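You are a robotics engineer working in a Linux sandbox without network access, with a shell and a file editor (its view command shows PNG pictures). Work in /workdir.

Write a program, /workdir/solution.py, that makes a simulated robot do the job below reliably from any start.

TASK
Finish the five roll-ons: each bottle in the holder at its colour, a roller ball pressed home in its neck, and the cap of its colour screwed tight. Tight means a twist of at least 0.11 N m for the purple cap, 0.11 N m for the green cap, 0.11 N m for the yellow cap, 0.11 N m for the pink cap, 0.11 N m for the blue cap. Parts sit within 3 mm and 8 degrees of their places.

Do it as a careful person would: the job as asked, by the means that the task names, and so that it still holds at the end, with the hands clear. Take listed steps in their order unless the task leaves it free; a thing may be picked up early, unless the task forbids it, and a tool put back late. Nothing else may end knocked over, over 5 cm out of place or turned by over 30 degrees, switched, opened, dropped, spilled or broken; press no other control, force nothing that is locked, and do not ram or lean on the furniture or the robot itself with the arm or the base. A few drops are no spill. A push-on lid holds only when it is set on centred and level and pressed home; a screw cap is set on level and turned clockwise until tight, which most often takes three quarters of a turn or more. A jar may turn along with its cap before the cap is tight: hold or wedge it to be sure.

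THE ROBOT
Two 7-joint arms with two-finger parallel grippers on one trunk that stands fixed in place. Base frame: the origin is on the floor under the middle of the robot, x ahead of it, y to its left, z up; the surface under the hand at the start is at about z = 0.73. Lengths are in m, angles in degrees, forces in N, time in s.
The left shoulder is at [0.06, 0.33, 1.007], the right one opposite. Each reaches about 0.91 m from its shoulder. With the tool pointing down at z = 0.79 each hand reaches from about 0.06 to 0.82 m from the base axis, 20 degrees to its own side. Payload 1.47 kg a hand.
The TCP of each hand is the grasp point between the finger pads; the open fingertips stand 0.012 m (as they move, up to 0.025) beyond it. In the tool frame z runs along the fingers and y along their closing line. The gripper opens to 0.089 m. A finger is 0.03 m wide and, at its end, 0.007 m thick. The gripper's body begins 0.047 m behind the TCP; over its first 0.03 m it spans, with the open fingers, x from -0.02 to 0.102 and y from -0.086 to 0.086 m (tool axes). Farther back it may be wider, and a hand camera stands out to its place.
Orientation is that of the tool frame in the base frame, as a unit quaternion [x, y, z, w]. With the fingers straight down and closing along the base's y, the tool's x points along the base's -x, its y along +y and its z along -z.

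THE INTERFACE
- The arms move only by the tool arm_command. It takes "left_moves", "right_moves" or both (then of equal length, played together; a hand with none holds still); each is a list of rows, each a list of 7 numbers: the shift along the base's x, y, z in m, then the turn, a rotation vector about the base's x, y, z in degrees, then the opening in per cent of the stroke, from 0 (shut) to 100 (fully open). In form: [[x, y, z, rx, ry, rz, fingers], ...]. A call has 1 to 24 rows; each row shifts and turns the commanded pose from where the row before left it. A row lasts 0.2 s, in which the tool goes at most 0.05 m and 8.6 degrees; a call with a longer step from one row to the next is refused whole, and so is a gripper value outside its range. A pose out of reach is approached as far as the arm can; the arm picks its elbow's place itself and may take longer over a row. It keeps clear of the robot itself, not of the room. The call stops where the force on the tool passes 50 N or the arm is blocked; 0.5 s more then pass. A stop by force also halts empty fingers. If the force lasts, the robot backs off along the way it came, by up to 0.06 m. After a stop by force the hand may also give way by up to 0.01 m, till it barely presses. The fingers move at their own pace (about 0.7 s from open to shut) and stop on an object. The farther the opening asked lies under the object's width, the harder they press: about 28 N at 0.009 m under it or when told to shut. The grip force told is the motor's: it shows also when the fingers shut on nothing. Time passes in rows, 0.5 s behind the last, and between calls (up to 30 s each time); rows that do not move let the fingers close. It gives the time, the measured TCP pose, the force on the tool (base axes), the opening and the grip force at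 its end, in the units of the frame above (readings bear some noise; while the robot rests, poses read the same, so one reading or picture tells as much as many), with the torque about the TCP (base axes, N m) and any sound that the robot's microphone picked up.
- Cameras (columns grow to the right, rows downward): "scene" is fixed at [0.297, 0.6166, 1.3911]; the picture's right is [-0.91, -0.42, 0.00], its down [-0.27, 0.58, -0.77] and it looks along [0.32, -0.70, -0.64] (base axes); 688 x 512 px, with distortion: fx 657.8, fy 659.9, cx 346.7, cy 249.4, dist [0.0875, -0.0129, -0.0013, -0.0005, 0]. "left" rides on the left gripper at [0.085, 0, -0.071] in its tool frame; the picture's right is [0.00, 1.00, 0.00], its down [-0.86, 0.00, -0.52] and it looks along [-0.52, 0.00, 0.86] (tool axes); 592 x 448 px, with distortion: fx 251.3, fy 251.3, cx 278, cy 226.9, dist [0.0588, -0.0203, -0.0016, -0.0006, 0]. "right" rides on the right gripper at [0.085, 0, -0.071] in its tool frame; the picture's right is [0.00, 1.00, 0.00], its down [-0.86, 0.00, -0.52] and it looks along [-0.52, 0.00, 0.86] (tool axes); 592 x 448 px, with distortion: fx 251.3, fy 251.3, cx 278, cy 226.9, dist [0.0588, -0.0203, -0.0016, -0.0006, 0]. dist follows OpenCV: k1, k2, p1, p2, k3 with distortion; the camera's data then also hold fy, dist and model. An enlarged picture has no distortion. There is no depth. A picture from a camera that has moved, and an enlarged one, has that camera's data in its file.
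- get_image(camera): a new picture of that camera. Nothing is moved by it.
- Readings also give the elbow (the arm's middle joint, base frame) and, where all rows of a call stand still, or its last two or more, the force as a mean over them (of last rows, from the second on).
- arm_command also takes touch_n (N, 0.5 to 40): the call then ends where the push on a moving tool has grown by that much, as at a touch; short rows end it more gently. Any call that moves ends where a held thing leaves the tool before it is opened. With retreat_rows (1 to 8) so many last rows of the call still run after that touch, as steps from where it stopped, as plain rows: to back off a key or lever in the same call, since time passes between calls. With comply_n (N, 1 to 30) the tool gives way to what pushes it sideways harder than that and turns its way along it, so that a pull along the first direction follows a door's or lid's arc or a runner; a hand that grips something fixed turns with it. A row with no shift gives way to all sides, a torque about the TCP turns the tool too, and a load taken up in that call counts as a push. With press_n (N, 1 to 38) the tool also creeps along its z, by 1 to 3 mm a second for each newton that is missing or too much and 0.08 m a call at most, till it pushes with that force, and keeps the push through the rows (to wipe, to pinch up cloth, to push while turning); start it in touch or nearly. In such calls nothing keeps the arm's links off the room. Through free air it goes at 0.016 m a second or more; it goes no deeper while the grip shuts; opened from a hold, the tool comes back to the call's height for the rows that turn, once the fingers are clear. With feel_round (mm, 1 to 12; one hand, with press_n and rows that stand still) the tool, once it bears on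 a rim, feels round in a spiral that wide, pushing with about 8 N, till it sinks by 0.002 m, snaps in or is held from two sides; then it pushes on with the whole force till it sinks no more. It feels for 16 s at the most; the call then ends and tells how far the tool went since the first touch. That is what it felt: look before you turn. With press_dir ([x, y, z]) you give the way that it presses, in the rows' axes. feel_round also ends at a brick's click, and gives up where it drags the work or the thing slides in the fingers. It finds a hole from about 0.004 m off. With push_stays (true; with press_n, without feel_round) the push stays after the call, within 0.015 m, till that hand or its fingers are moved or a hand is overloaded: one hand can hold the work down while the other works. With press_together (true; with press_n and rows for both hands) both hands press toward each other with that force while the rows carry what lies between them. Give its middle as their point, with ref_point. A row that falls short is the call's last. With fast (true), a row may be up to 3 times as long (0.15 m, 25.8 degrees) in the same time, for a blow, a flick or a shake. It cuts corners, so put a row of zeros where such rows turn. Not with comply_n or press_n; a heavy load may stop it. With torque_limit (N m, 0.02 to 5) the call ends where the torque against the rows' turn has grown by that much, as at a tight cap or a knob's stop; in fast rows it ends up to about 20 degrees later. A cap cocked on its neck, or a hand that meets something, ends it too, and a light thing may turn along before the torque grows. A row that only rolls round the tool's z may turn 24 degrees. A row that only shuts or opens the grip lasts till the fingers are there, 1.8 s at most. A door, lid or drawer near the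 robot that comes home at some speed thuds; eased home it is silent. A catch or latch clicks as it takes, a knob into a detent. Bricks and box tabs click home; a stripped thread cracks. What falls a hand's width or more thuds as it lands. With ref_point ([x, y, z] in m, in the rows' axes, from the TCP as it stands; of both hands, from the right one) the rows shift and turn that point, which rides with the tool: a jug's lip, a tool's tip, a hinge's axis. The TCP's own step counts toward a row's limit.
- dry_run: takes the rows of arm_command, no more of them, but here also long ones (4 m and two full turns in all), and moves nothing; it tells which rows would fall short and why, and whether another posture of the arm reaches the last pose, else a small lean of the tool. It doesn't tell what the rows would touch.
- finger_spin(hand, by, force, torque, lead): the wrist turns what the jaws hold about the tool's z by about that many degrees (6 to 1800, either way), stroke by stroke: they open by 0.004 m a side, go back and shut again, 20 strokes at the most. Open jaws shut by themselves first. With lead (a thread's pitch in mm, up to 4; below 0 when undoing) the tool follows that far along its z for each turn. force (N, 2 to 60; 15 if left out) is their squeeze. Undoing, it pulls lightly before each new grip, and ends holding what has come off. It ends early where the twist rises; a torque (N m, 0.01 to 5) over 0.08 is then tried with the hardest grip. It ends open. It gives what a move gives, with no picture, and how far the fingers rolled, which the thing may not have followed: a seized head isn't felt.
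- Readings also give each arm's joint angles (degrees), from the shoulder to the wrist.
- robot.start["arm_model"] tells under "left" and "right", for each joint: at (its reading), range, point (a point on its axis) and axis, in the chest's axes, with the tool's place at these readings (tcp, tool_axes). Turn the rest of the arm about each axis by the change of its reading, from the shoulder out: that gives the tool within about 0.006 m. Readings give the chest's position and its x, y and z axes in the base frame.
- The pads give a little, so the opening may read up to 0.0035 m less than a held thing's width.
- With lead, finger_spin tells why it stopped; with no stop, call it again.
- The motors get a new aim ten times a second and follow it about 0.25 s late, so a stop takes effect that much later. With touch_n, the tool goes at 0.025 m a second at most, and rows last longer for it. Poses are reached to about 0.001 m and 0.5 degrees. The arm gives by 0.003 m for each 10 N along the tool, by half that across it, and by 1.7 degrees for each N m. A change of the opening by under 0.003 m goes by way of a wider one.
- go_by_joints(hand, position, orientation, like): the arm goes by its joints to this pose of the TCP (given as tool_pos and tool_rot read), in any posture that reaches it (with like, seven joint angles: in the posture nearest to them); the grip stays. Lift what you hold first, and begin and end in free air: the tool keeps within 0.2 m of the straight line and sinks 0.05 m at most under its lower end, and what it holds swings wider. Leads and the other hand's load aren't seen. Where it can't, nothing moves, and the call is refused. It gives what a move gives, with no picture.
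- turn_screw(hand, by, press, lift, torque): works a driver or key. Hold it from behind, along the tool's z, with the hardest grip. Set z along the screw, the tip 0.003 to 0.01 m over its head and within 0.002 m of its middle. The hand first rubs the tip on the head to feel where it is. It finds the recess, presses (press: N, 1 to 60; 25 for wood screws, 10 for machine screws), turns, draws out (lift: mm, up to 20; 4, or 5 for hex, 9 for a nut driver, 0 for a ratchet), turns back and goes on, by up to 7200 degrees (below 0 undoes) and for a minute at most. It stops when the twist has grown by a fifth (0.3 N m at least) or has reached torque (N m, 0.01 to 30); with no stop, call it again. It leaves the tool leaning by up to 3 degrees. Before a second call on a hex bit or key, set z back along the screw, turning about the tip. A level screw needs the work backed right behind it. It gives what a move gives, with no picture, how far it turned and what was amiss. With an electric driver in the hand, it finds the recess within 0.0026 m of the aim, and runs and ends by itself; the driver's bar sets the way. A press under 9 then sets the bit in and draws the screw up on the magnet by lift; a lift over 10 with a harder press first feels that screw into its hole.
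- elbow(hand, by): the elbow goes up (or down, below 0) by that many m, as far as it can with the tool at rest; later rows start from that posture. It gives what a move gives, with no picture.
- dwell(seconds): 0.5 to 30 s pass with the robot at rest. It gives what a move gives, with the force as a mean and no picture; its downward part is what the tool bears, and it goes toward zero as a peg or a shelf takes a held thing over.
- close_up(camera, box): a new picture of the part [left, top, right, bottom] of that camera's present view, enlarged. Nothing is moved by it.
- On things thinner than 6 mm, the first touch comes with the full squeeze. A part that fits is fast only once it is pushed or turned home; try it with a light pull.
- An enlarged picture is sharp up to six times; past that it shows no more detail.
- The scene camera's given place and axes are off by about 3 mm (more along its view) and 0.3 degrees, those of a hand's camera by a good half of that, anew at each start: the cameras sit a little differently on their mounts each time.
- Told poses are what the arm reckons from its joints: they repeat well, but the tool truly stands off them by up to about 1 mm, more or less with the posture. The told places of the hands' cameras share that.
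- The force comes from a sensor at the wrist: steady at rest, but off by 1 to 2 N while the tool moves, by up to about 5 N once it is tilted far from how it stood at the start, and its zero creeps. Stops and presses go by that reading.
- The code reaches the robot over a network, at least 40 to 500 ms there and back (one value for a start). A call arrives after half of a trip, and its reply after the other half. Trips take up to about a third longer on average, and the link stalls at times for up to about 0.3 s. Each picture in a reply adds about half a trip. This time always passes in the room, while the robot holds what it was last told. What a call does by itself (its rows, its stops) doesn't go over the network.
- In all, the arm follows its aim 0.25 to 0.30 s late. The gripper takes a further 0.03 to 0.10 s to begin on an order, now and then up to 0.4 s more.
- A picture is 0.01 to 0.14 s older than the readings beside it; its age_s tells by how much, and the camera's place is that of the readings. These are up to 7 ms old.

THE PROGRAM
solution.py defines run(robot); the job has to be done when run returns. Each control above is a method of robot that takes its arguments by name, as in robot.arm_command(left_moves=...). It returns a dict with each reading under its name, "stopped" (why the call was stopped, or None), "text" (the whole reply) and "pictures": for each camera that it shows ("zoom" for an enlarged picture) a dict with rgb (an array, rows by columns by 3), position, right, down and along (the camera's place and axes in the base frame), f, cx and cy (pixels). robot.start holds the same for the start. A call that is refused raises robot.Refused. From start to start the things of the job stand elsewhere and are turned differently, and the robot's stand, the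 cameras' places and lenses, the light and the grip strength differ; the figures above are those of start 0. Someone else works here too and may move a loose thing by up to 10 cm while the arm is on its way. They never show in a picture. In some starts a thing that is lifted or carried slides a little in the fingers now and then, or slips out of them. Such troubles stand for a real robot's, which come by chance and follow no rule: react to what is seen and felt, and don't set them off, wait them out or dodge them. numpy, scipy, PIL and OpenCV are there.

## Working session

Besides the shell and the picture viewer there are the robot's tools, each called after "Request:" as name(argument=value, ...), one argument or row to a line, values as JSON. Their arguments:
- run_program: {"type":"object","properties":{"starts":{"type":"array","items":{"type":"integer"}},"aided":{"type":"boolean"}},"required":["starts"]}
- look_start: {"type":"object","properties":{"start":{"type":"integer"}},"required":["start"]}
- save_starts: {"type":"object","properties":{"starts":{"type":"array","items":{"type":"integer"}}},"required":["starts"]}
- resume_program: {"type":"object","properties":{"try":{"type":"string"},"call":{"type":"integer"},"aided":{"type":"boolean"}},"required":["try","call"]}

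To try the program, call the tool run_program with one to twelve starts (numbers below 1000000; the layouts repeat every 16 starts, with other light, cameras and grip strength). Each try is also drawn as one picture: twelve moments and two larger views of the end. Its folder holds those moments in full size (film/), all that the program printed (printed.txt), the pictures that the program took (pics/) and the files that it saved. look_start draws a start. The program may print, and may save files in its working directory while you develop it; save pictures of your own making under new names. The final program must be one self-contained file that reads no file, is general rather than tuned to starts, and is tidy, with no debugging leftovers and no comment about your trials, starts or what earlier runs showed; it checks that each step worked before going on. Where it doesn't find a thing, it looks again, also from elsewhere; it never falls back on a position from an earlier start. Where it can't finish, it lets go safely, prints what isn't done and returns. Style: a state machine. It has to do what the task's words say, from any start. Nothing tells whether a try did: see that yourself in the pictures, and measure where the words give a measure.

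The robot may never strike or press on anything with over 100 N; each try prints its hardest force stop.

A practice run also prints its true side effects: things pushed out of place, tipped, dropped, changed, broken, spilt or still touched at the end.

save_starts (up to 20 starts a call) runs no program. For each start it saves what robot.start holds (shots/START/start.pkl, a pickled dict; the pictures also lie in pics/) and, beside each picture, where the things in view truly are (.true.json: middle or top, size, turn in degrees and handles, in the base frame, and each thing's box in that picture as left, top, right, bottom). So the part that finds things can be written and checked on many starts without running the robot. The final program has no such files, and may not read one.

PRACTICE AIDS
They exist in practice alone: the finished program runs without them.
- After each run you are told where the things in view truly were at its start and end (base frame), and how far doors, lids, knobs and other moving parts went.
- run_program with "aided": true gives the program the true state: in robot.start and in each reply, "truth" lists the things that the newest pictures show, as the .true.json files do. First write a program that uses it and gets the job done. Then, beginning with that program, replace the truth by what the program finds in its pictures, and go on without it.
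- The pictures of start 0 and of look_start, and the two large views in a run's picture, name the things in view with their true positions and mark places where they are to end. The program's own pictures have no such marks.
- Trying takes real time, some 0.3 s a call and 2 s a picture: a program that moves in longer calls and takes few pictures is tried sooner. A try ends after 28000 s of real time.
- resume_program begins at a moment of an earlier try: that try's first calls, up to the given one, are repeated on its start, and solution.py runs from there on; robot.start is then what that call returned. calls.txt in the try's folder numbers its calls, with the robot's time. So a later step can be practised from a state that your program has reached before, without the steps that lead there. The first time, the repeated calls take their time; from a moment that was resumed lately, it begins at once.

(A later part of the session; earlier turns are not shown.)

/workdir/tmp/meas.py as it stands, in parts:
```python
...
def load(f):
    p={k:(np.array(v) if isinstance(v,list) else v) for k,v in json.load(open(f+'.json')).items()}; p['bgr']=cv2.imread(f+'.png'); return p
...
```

View /workdir/tmp/a.png

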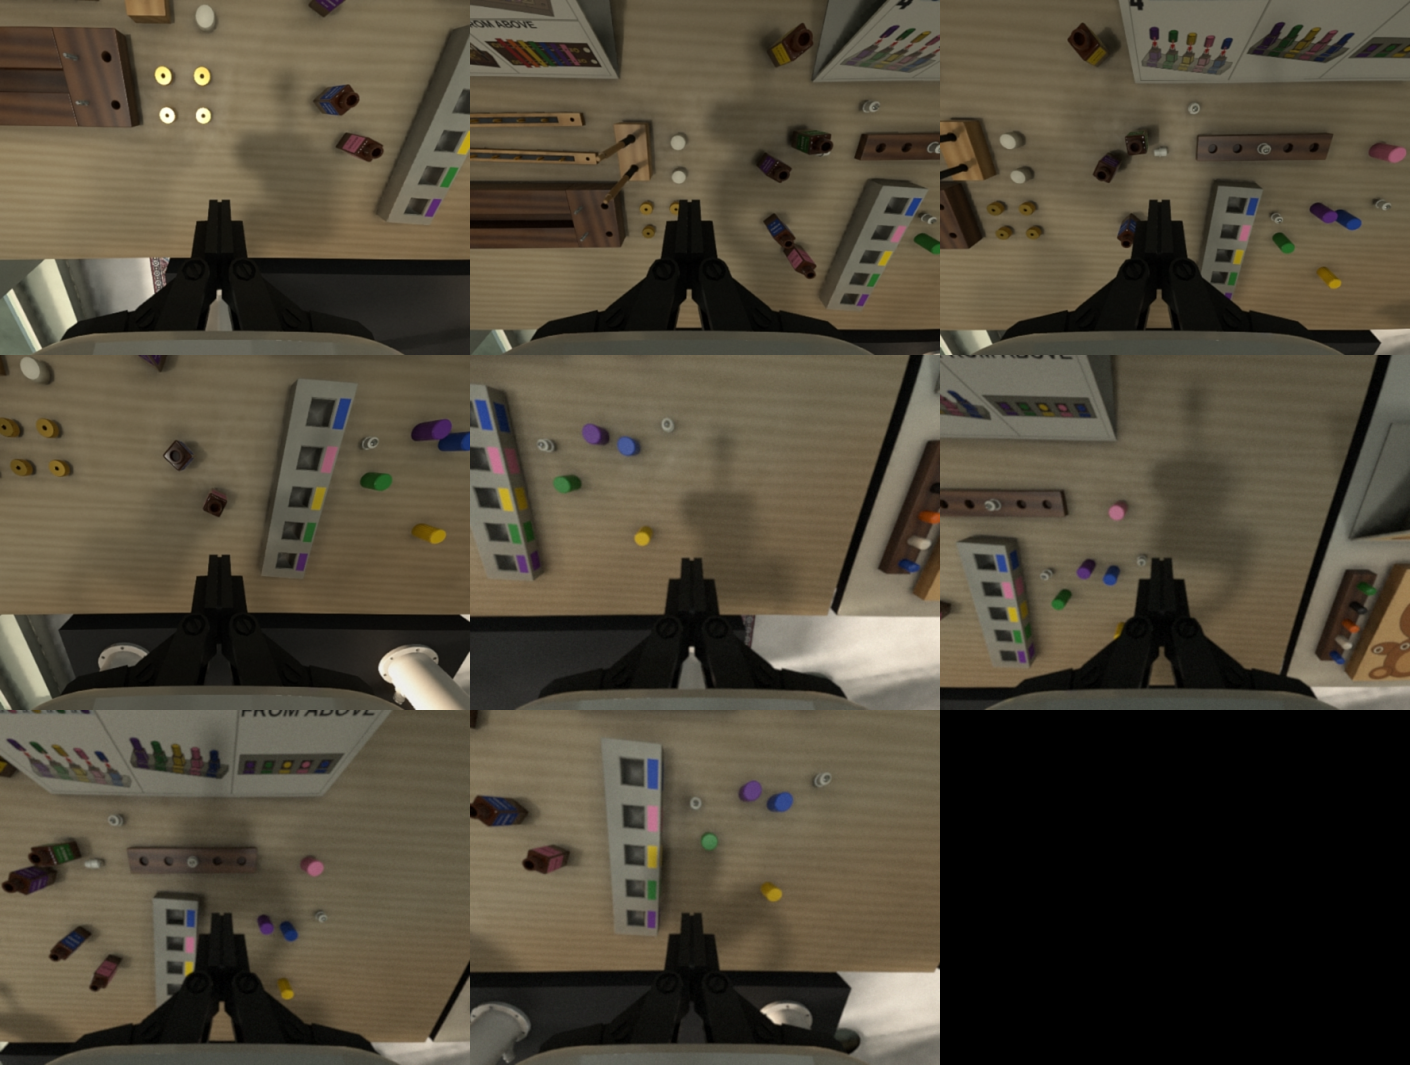

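```bash
cd /workdir && ls && cat base.py && cat mont.py && ls runs tmp
```

```text
base.py
mont.py
pics
runs
shots
solution.py
start0
tmp
import numpy as np, cv2, pickle, time
from scipy.spatial.transform import Rotation as Rot
def Rz(a): return Rot.from_euler('z',a,degrees=True).as_matrix()
def Ry(a): return Rot.from_euler('y',a,degrees=True).as_matrix()
def Rx(a): return Rot.from_euler('x',a,degrees=True).as_matrix()
DOWN=np.diag([-1.,1,-1])
OUT=np.diag([1.,-1,-1])
Z=np.array([0,0,1.])
def proj(pic,P):
    d=np.array(P)-pic['position']; z=d@pic['along']
    return pic['cx']+pic['f']*(d@pic['right'])/z, pic['cy']+pic['f']*(d@pic['down'])/z
class B:
    def __init__(s,robot):
        s.r=robot; s.last=dict(robot.start); s.g={h:100*robot.start[h+'_grip_width']/0.0888 for h in ('left','right')}
        s.cmd={h:s.pose(h) for h in ('left','right')}; s.log=[]
    def upd(s,o):
        s.last.update({k:v for k,v in o.items()}); return o
    def pose(s,h):
        return np.array(s.last[h+'_tool_pos']),Rot.from_quat(s.last[h+'_tool_rot']).as_matrix()
    def move(s,h,p=None,R=None,g=None,step=0.045,n=1,**kw):
        p0,R0=s.cmd[h]
        p=p0 if p is None else np.array(p,float); R=R0 if R is None else R
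        if g is not None: s.g[h]=g
        rv=np.degrees(Rot.from_matrix(R@R0.T).as_rotvec()); d=p-p0
        n=int(max(n,np.ceil(np.linalg.norm(d)/step),np.ceil(np.linalg.norm(rv)/8.4)))
        rows=[[*(d/n),*(rv/n),min(100,s.g[h])]]*n
        while rows:
            o=s.upd(s.r.arm_command(**{h+'_moves':[list(map(float,r)) for r in rows[:24]]},**kw)); rows=rows[24:]
            if o['stopped']: break
        q,Q=s.pose(h)
        s.cmd[h]=(q,Q) if o['stopped'] or 'press_n' in kw else (p,R)
        print('move',h,np.round(p,4),'err',np.round((q-p)*1000,1),round(np.degrees(Rot.from_matrix(Q@R.T).magnitude()),2),(o['stopped'] or '')[:60],s.last[h+'_joint angles'],'F',s.last[h+'_force'],'w',s.last[h+'_grip_width'],s.last[h+'_grip_force'],'t',o['t'],s.extra(o))
        return o
    def extra(s,o):
        return [l for l in o['text'].split('\n') if not l.startswith(('t:','left_','right_','chest','left joints','right joints','stopped'))]
    def zoom(s,cam,P,half,tag=''):
        if cam=='scene': pic=s.r.start['pictures']['scene']
        else:
            p,R=s.pose(cam); pic=dict(position=p+R@[0.085,0,-0.071],right=R[:,1],down=R@[-0.856,0,-0.517],along=R@[-0.517,0,0.856],f=251.3,cx=278,cy=227)
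        u,v=proj(pic,P)
        o=s.r.close_up(camera=cam,box=[int(max(0,u-half*1.32)),int(max(0,v-half)),int(u+half*1.32),int(v+half)])
        s.log.append((tag,cam,dict(s.last),o['pictures']['zoom'],o.get('truth')))
        if 'truth' in o: print('  truth',tag,[(t['name'],t['centre'],t['yaw'],t['tilt']) for t in o['truth'] if np.linalg.norm(np.array(t['centre'])-P)<0.05 or 'holder' in t['name']])
        return o
import sys,cv2,numpy as np
def mont(files,out,cols=2,w=None,label=True):
    ims=[]
    for f in files:
        im=cv2.imread(f) if isinstance(f,str) else f
        if w: im=cv2.resize(im,(w,int(im.shape[0]*w/im.shape[1])),interpolation=cv2.INTER_AREA)
        im=im.copy()
        if label and isinstance(f,str): cv2.putText(im,f.split('/')[-1],(3,14),0,0.5,(0,255,255),1)
        ims.append(im)
    H=max(i.shape[0] for i in ims); W=max(i.shape[1] for i in ims)
    rows=(len(ims)+cols-1)//cols
    M=np.zeros((rows*H,cols*W,3),np.uint8)
    for k,i in enumerate(ims): M[k//cols*H:k//cols*H+i.shape[0],k%cols*W:k%cols*W+i.shape[1]]=i
    cv2.imwrite(out,M)
if __name__=='__main__':
    mont(sys.argv[4:],sys.argv[1],int(sys.argv[2]),int(sys.argv[3]) or None)
runs:
002_start10
003_start0
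004_start0
005_start0
006_start0
007_start0
008_start0
008_start1
008_start10
008_start11
008_start4
008_start6

tmp:
a.png
b.png
c.png
h.png
hand.py
meas.py
sc0.png
sc1.png
sc2.png
sc3.png
show.py
```

```bash
cd /workdir && cat solution.py && cat tmp/meas.py tmp/show.py && python3 -c "
import json
d=json.load(open('shots/0/pics/000_scene.true.json'))
print(type(d))
print(json.dumps(d)[:3500])
"
```

```text
import numpy as np, cv2, pickle, time
from scipy.spatial.transform import Rotation as Rot
def Rz(a): return Rot.from_euler('z',a,degrees=True).as_matrix()
def Ry(a): return Rot.from_euler('y',a,degrees=True).as_matrix()
def Rx(a): return Rot.from_euler('x',a,degrees=True).as_matrix()
DOWN=np.diag([-1.,1,-1])
OUT=np.diag([1.,-1,-1])
Z=np.array([0,0,1.])
def proj(pic,P):
    d=np.array(P)-pic['position']; z=d@pic['along']
    return pic['cx']+pic['f']*(d@pic['right'])/z, pic['cy']+pic['f']*(d@pic['down'])/z
class B:
    def __init__(s,robot):
        s.r=robot; s.last=dict(robot.start); s.g={h:100*robot.start[h+'_grip_width']/0.0888 for h in ('left','right')}
        s.cmd={h:s.pose(h) for h in ('left','right')}; s.log=[]
    def upd(s,o):
        s.last.update({k:v for k,v in o.items()}); return o
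    def pose(s,h):
        return np.array(s.last[h+'_tool_pos']),Rot.from_quat(s.last[h+'_tool_rot']).as_matrix()
    def move(s,h,p=None,R=None,g=None,step=0.045,n=1,**kw):
        p0,R0=s.cmd[h]
        p=p0 if p is None else np.array(p,float); R=R0 if R is None else R
        if g is not None: s.g[h]=g
        rv=np.degrees(Rot.from_matrix(R@R0.T).as_rotvec()); d=p-p0
        n=int(max(n,np.ceil(np.linalg.norm(d)/step),np.ceil(np.linalg.norm(rv)/8.4)))
        rows=[[*(d/n),*(rv/n),min(100,s.g[h])]]*n
        while rows:
            o=s.upd(s.r.arm_command(**{h+'_moves':[list(map(float,r)) for r in rows[:24]]},**kw)); rows=rows[24:]
            if o['stopped']: break
        q,Q=s.pose(h)
        s.cmd[h]=(q,Q) if o['stopped'] or 'press_n' in kw else (p,R)
        print('move',h,np.round(p,4),'err',np.round((q-p)*1000,1),round(np.degrees(Rot.from_matrix(Q@R.T).magnitude()),2),(o['stopped'] or '')[:60],s.last[h+'_joint angles'],'F',s.last[h+'_force'],'w',s.last[h+'_grip_width'],s.last[h+'_grip_force'],'t',o['t'],s.extra(o))
        return o
    def extra(s,o):
        return [l for l in o['text'].split('\n') if not l.startswith(('t:','left_','right_','chest','left joints','right joints','stopped'))]
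    def zoom(s,cam,P,half,tag=''):
        if cam=='scene': pic=s.r.start['pictures']['scene']
        else:
            p,R=s.pose(cam); pic=dict(position=p+R@[0.085,0,-0.071],right=R[:,1],down=R@[-0.856,0,-0.517],along=R@[-0.517,0,0.856],f=251.3,cx=278,cy=227)
        u,v=proj(pic,P)
        o=s.r.close_up(camera=cam,box=[int(max(0,u-half*1.32)),int(max(0,v-half)),int(u+half*1.32),int(v+half)])
        s.log.append((tag,cam,dict(s.last),o['pictures']['zoom'],o.get('truth')))
        if 'truth' in o: print('  truth',tag,[(t['name'],t['centre'],t['yaw'],t['tilt']) for t in o['truth'] if np.linalg.norm(np.array(t['centre'])-P)<0.05 or 'holder' in t['name']])
        return o
SH={'left':np.array([0.06,0.33]),'right':np.array([0.06,-0.33])}
def TR(y,t): return Rz(y)@Ry(-t)@OUT
def run(robot):
    b=B(robot); b.yt={'left':(-180,0),'right':(180,0)}
    try: go(b,robot)
    finally: pickle.dump(b.log,open('log.pkl','wb'))
def goto(b,h,p,yaw,tilt,g=None):
    p0,R0=b.cmd[h]; y0,t0=b.yt[h]; p=np.array(p,float)
    if g is not None: b.g[h]=g
    n=int(max(1,np.ceil(np.linalg.norm(p-p0)/0.045),np.ceil(np.hypot(yaw-y0,tilt-t0)/8.2)))
    rows=[]
    for k in range(1,n+1):
        R=TR(y0+(yaw-y0)*k/n,t0+(tilt-t0)*k/n)
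        rows.append([*map(float,(p-p0)/n),*map(float,np.degrees(Rot.from_matrix(R@R0.T).as_rotvec())),float(min(100,b.g[h]))]); R0=R
    while rows:
        o=b.upd(b.r.arm_command(**{h+'_moves':rows[:24]})); rows=rows[24:]
    b.cmd[h]=(p,R0); b.yt[h]=(yaw,tilt)
    print(h,np.round(p,3),yaw,tilt,np.round((b.pose(h)[0]-p)*1000,1),o['stopped'],o[h+'_joint angles'],o['t'])
def pic(b,h,tag,box=None):
    o=b.r.get_image(camera=h) if box is None else b.r.close_up(camera=h,box=box)
    b.log.append(dict(tag=tag,hand=h,pose=b.pose(h),w=b.last[h+'_grip_width'],pic=o['pictures'][h if box is None else 'zoom'],truth=o.get('truth'),keys=list(o)))
def look(b,h,tag,P,half):
    p,R=b.pose(h); c=dict(position=p+R@[0.085,0,-0.071],right=R[:,1],down=R@[-0.856,0,-0.517],along=R@[-0.517,0,0.856],f=251.3,cx=278,cy=227)
    u,v=proj(c,P); pic(b,h,tag,[int(max(0,u-half*1.32)),int(max(0,v-half)),int(u+half*1.32),int(v+half)])
def go(b,robot):
    T=robot.start['truth']
    H=[t for t in T if 'holder' in t['name']][0]['centre']
    goto(b,'right',[0.3,-0.45,1.0],0,0)
    for h,o,s in [('left','right',1),('right','left',-1)]:
        goto(b,h,[0.45,s*0.34,1.0],0,10)
        pic(b,h,'fingers',[140,215,440,400])
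        for x,y in [(0.45,0.34),(0.68,0.34),(0.68,0.11),(0.45,0.11)]:
            goto(b,h,[x,s*y,1.0],0,10,g=0); pic(b,h,'survey')
        b.g[h]=100
        if b.r.start['t']==0 and CAL:
            for yaw in [-130,-40,50,120] if h=='left' else [130,40,-50,-120]:
                goto(b,h,[H[0],H[1]+s*0.02,0.89],yaw-s*25,0); pic(b,h,'cal',[120,60,460,320])
            pic(b,h,'fingers',[140,215,440,400])
        mine=[t for t in T if t['centre'][1]*s>H[1]*s and any(k in t['name'] for k in ('cap','ball',' bottle'))]
        ball=[t for t in mine if 'ball' in t['name']]; oth=[t for t in mine if 'ball' not in t['name']]
        for t in sorted(ball,key=lambda t:-t['tilt'])[:2]+oth[::2]:
            c=np.array(t['centre']); d=c[:2]-SH[h]; az=np.degrees(np.arctan2(d[1],d[0])); r=np.hypot(*d)
            tilt=float(np.clip((r-0.66)*220,0,35)); R=TR(az,tilt)
            goto(b,h,np.array([c[0],c[1],0.85])-0.025*R[:,2],az,tilt,g=60)
            pic(b,h,'hover'); look(b,h,'near '+t['name'],c,40 if 'ball' in t['name'] else 65)
        goto(b,h,[0.3,s*0.45,1.0],0,0)
CAL=True
import pickle,numpy as np,cv2,sys,json
sys.path.insert(0,'.')
from mont import mont
from base import *
def load(f):
    p={k:(np.array(v) if isinstance(v,list) else v) for k,v in json.load(open(f+'.json')).items()}; p['bgr']=cv2.imread(f+'.png'); return p
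def proj(pic,P):
    d=np.array(P)-pic['position']; z=d@pic['along']
    x,y=(d@pic['right'])/z,(d@pic['down'])/z
    if 'dist' in pic:
        k1,k2,p1,p2,_=pic['dist']; r=x*x+y*y; k=1+k1*r+k2*r*r
        x,y=x*k+2*p1*x*y+p2*(r+2*x*x),y*k+p1*(r+2*y*y)+2*p2*x*y
    return pic['cx']+pic['f']*x, pic['cy']+pic.get('fy',pic['f'])*y
def rect(pic,o,ea,eb,ra,rb,s,g):
    a=np.arange(*ra,1/s); z=np.arange(*rb,1/s)
    A,Z=np.meshgrid(a,z); P=np.array(o)+A[...,None]*ea+Z[...,None]*eb
    u,v=proj(pic,P); im=cv2.remap(pic['bgr'],u.astype('f4'),v.astype('f4'),cv2.INTER_CUBIC)
    im=(255*(im/255.)**0.6).astype('u1')
    for t in np.arange(-0.4,0.4,g):
        i=int(round((t-a[0])*s)); j=int(round((t-z[0])*s))
        c=(0,0,255) if abs(t)<1e-6 else (0,200,200)
        if 0<=i<len(a): im[::5,i]=c; cv2.putText(im,f'{t*1000:.0f}',(i-6,28),0,0.35,(0,0,255),1)
        if 0<=j<len(z): im[j,::5]=c; cv2.putText(im,f'{t*1000:.0f}',(0,j+3),0,0.35,(0,0,255),1)
    return im
if __name__=='__main__':
    P='runs/003_start0/pics/'
    R=Rz(-84)
    a=rect(load(P+'007_zoom'),[0.626,0.008,0.762],R[:,0],R[:,1],(-0.06,0.075),(-0.05,0.05),5000,0.005)
    b=rect(load(P+'008_zoom'),[0.626,0.008,0.762],R[:,0],R[:,1],(0,0.135),(-0.05,0.05),5000,0.005)
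    def side(f,o,yaw=None,s=8000,ra=(-0.025,0.025),rb=(-0.08,0.005),g=0.005):
        pic=load(P+f); d=np.array(o)-pic['position']; d[2]=0; d/=np.linalg.norm(d)
        e=np.array([-d[1],d[0],0]) if yaw is None else Rz(yaw)[:,1]
        return rect(pic,o,e,np.array([0,0,-1.]),ra,rb,s,g)
    c=side('019_zoom',np.array([0.512,0.257,0.73])-0.015*Rz(12)[:,0],12)
    d=side('020_zoom',np.array([0.611,0.298,0.73])-0.015*Rz(4)[:,0],4)
    e=side('020_zoom',np.array([0.611,0.298,0.73]),None)
    R=Rz(152-90+0)
    f=rect(load(P+'025_zoom'),[0.733,0.147,0.738],np.array([0,1.,0]),np.array([1.,0,0]),(-0.02,0.02),(-0.02,0.02),16000,0.002)
    mont([a,b],'tmp/a.png'); mont([c,d,e],'tmp/b.png',3); mont([f,side('014_zoom',[0.796,-0.026,0.73],None,16000,(-0.02,0.02),(-0.036,0.006),0.002)],'tmp/c.png')
import sys,pickle,numpy as np,cv2
sys.path.insert(0,'/workdir')
from mont import mont
L=pickle.load(open(sys.argv[1]+'/log.pkl','rb'))
ims=[np.ascontiguousarray(e['pic']['rgb'][:,:,::-1]) for e in L if any(e['tag'].startswith(t) for t in sys.argv[2].split(','))]
mont(ims,sys.argv[3],int(sys.argv[4]),int(sys.argv[5]) or None)
<class 'dict'>
{"time_s": 0.0, "things": [{"name": "bottle holder", "centre": [0.626, 0.008, 0.746], "size": [0.304, 0.08, 0.032], "yaw": -84.0, "tilt": 0, "foot_top_z": [0.73, 0.762], "box": [245, 206, 374, 372]}, {"name": "purple bottle", "centre": [0.512, 0.257, 0.766], "size": [0.03, 0.03, 0.072], "yaw": 12.0, "tilt": 0, "foot_top_z": [0.73, 0.802], "box": [289, 410, 324, 469]}, {"name": "green bottle", "centre": [0.76, 0.149, 0.766], "size": [0.03, 0.03, 0.072], "yaw": -21.0, "tilt": 0, "foot_top_z": [0.73, 0.802], "box": [160, 282, 196, 336]}, {"name": "yellow bottle", "centre": [0.611, 0.298, 0.766], "size": [0.03, 0.03, 0.072], "yaw": 4.0, "tilt": 0, "foot_top_z":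 [0.73, 0.802], "box": [188, 408, 231, 468]}, {"name": "pink bottle", "centre": [0.381, 0.098, 0.766], "size": [0.03, 0.03, 0.072], "yaw": 137.0, "tilt": 0, "foot_top_z": [0.73, 0.802], "box": [445, 346, 483, 403]}, {"name": "blue bottle", "centre": [0.721, 0.22, 0.766], "size": [0.03, 0.03, 0.072], "yaw": 87.0, "tilt": 0, "foot_top_z": [0.73, 0.802], "box": [149, 327, 190, 384]}, {"name": "roller ball", "centre": [0.733, 0.147, 0.738], "size": [0.018, 0.018, 0.026], "yaw": 152.0, "tilt": 97, "foot_top_z": [0.726, 0.75], "box": [190, 318, 207, 336]}, {"name": "purple cap", "centre": [0.625, -0.272, 0.747], "size": [0.026, 0.026, 0.035], "yaw": 103.0, "tilt": 0, "foot_top_z": [0.73, 0.765], "box": [382, 169, 387, 191]}, {"name": "roller ball", "centre": [0.791, 0.031, 0.743], "size": [0.018, 0.018, 0.026], "yaw": -69.0, "tilt": 0, "foot_top_z": [0.73, 0.756], "box": [205, 252, 217, 268]}, {"name": "green cap", "centre": [0.576, -0.205, 0.747], "size": [0.026, 0.026, 0.035], "yaw": 19.0, "tilt": 0, "foot_top_z": [0.73, 0.765], "box": [402, 198, 411, 214]}, {"name": "roller ball", "centre": [0.796, -0.026, 0.743], "size": [0.018, 0.018, 0.026], "yaw": -120.0, "tilt": 0, "foot_top_z": [0.73, 0.756], "box": [223, 230, 235, 246]}, {"name": "yellow cap", "centre": [0.537, -0.022, 0.747], "size": [0.026, 0.026, 0.035], "yaw": 162.0, "tilt": 0, "foot_top_z": [0.73, 0.765], "box": [372, 270, 391, 299]}, {"name": "roller ball", "centre": [0.736, -0.067, 0.75], "size": [0.018, 0.018, 0.026], "yaw": 93.0, "tilt": 0, "foot_top_z": [0.737, 0.763], "box": [270, 222, 281, 235]}, {"name": "pink cap", "centre": [0.648, -0.217, 0.747], "size": [0.026, 0.026, 0.035], "yaw": 123.0, "tilt": 0, "foot_top_z": [0.73, 0.765], "box": [357, 180, 373, 206]}, {"name": "roller ball", "centre": [0.738,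 -0.108, 0.75], "size": [0.018, 0.018, 0.026], "yaw": 93.0, "tilt": 0, "foot_top_z": [0.737, 0.763], "box": [282, 206, 292, 219]}, {"name": "blue cap", "centre": [0.461, -0.255, 0.747], "size": [0.026, 0.026, 0.035], "yaw": 59.0, "tilt": 0, "foot_top_z": [0.73, 0.765], "box": [470, 195, 489, 222]}]}
```

```bash
cd /workdir && python3 tmp/show.py runs/008_start0 survey tmp/a.png 3 0 && python3 tmp/show.py runs/008_start0 hover,near tmp/b.png 4 440 && python3 - <<'E'
import pickle
L=pickle.load(open('runs/008_start0/log.pkl','rb'))
for e in L: print(e['tag'],e['hand'],e['pic']['rgb'].shape,round(e['pic']['f'],1), len(e['truth'] or []))
print({k:v for k,v in L[1]['pic'].items() if k!='rgb'})
print(L[1]['keys'])
E
```

```text
fingers left (450, 592, 3) 504.9 16
survey left (448, 592, 3) 251.3 16
survey left (448, 592, 3) 251.3 16
survey left (448, 592, 3) 251.3 16
survey left (448, 592, 3) 251.3 16
cal left (450, 592, 3) 443.0 16
cal left (450, 592, 3) 443.0 16
cal left (450, 592, 3) 443.0 16
cal left (450, 592, 3) 443.0 16
fingers left (450, 592, 3) 504.9 16
hover left (448, 592, 3) 251.3 16
near roller ball left (450, 592, 3) 1407.4 16
hover left (448, 592, 3) 251.3 16
near roller ball left (450, 592, 3) 1416.9 16
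hover left (448, 592, 3) 251.3 16
near purple bottle left (450, 592, 3) 876.3 16
hover left (448, 592, 3) 251.3 16
near yellow bottle left (450, 592, 3) 876.3 16
hover left (448, 592, 3) 251.3 16
near blue bottle left (450, 592, 3) 871.3 16
fingers right (450, 592, 3) 504.9 16
survey right (448, 592, 3) 251.3 16
survey right (448, 592, 3) 251.3 16
survey right (448, 592, 3) 251.3 16
survey right (448, 592, 3) 251.3 16
cal right (450, 592, 3) 443.0 16
cal right (450, 592, 3) 443.0 16
cal right (450, 592, 3) 443.0 16
cal right (450, 592, 3) 443.0 16
fingers right (450, 592, 3) 504.9 16
hover right (448, 592, 3) 251.3 16
near roller ball right (450, 592, 3) 1416.9 16
hover right (448, 592, 3) 251.3 16
near roller ball right (450, 592, 3) 1416.9 16
hover right (448, 592, 3) 251.3 16
near purple cap right (450, 592, 3) 870.9 16
hover right (448, 592, 3) 251.3 16
near yellow cap right (450, 592, 3) 876.0 16
hover right (448, 592, 3) 251.3 16
near blue cap right (450, 592, 3) 876.0 16
{'position': array([0.5207, 0.3388, 1.0829]), 'right': array([-6.0e-04, -1.0e+00,  1.6e-03]), 'down': array([-0.9328,  0.0011,  0.3603]), 'along': array([-0.3603, -0.0013, -0.9328]), 'f': 251.3, 'cx': 278.0, 'cy': 226.9, 'fy': 251.3, 'dist': array([ 0.0588, -0.0203, -0.0016, -0.0006,  0.    ]), 'model': 'radial', 'age_s': 0.045}
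['stopped', 'text', 'taken', 'truth', 'pictures']
```

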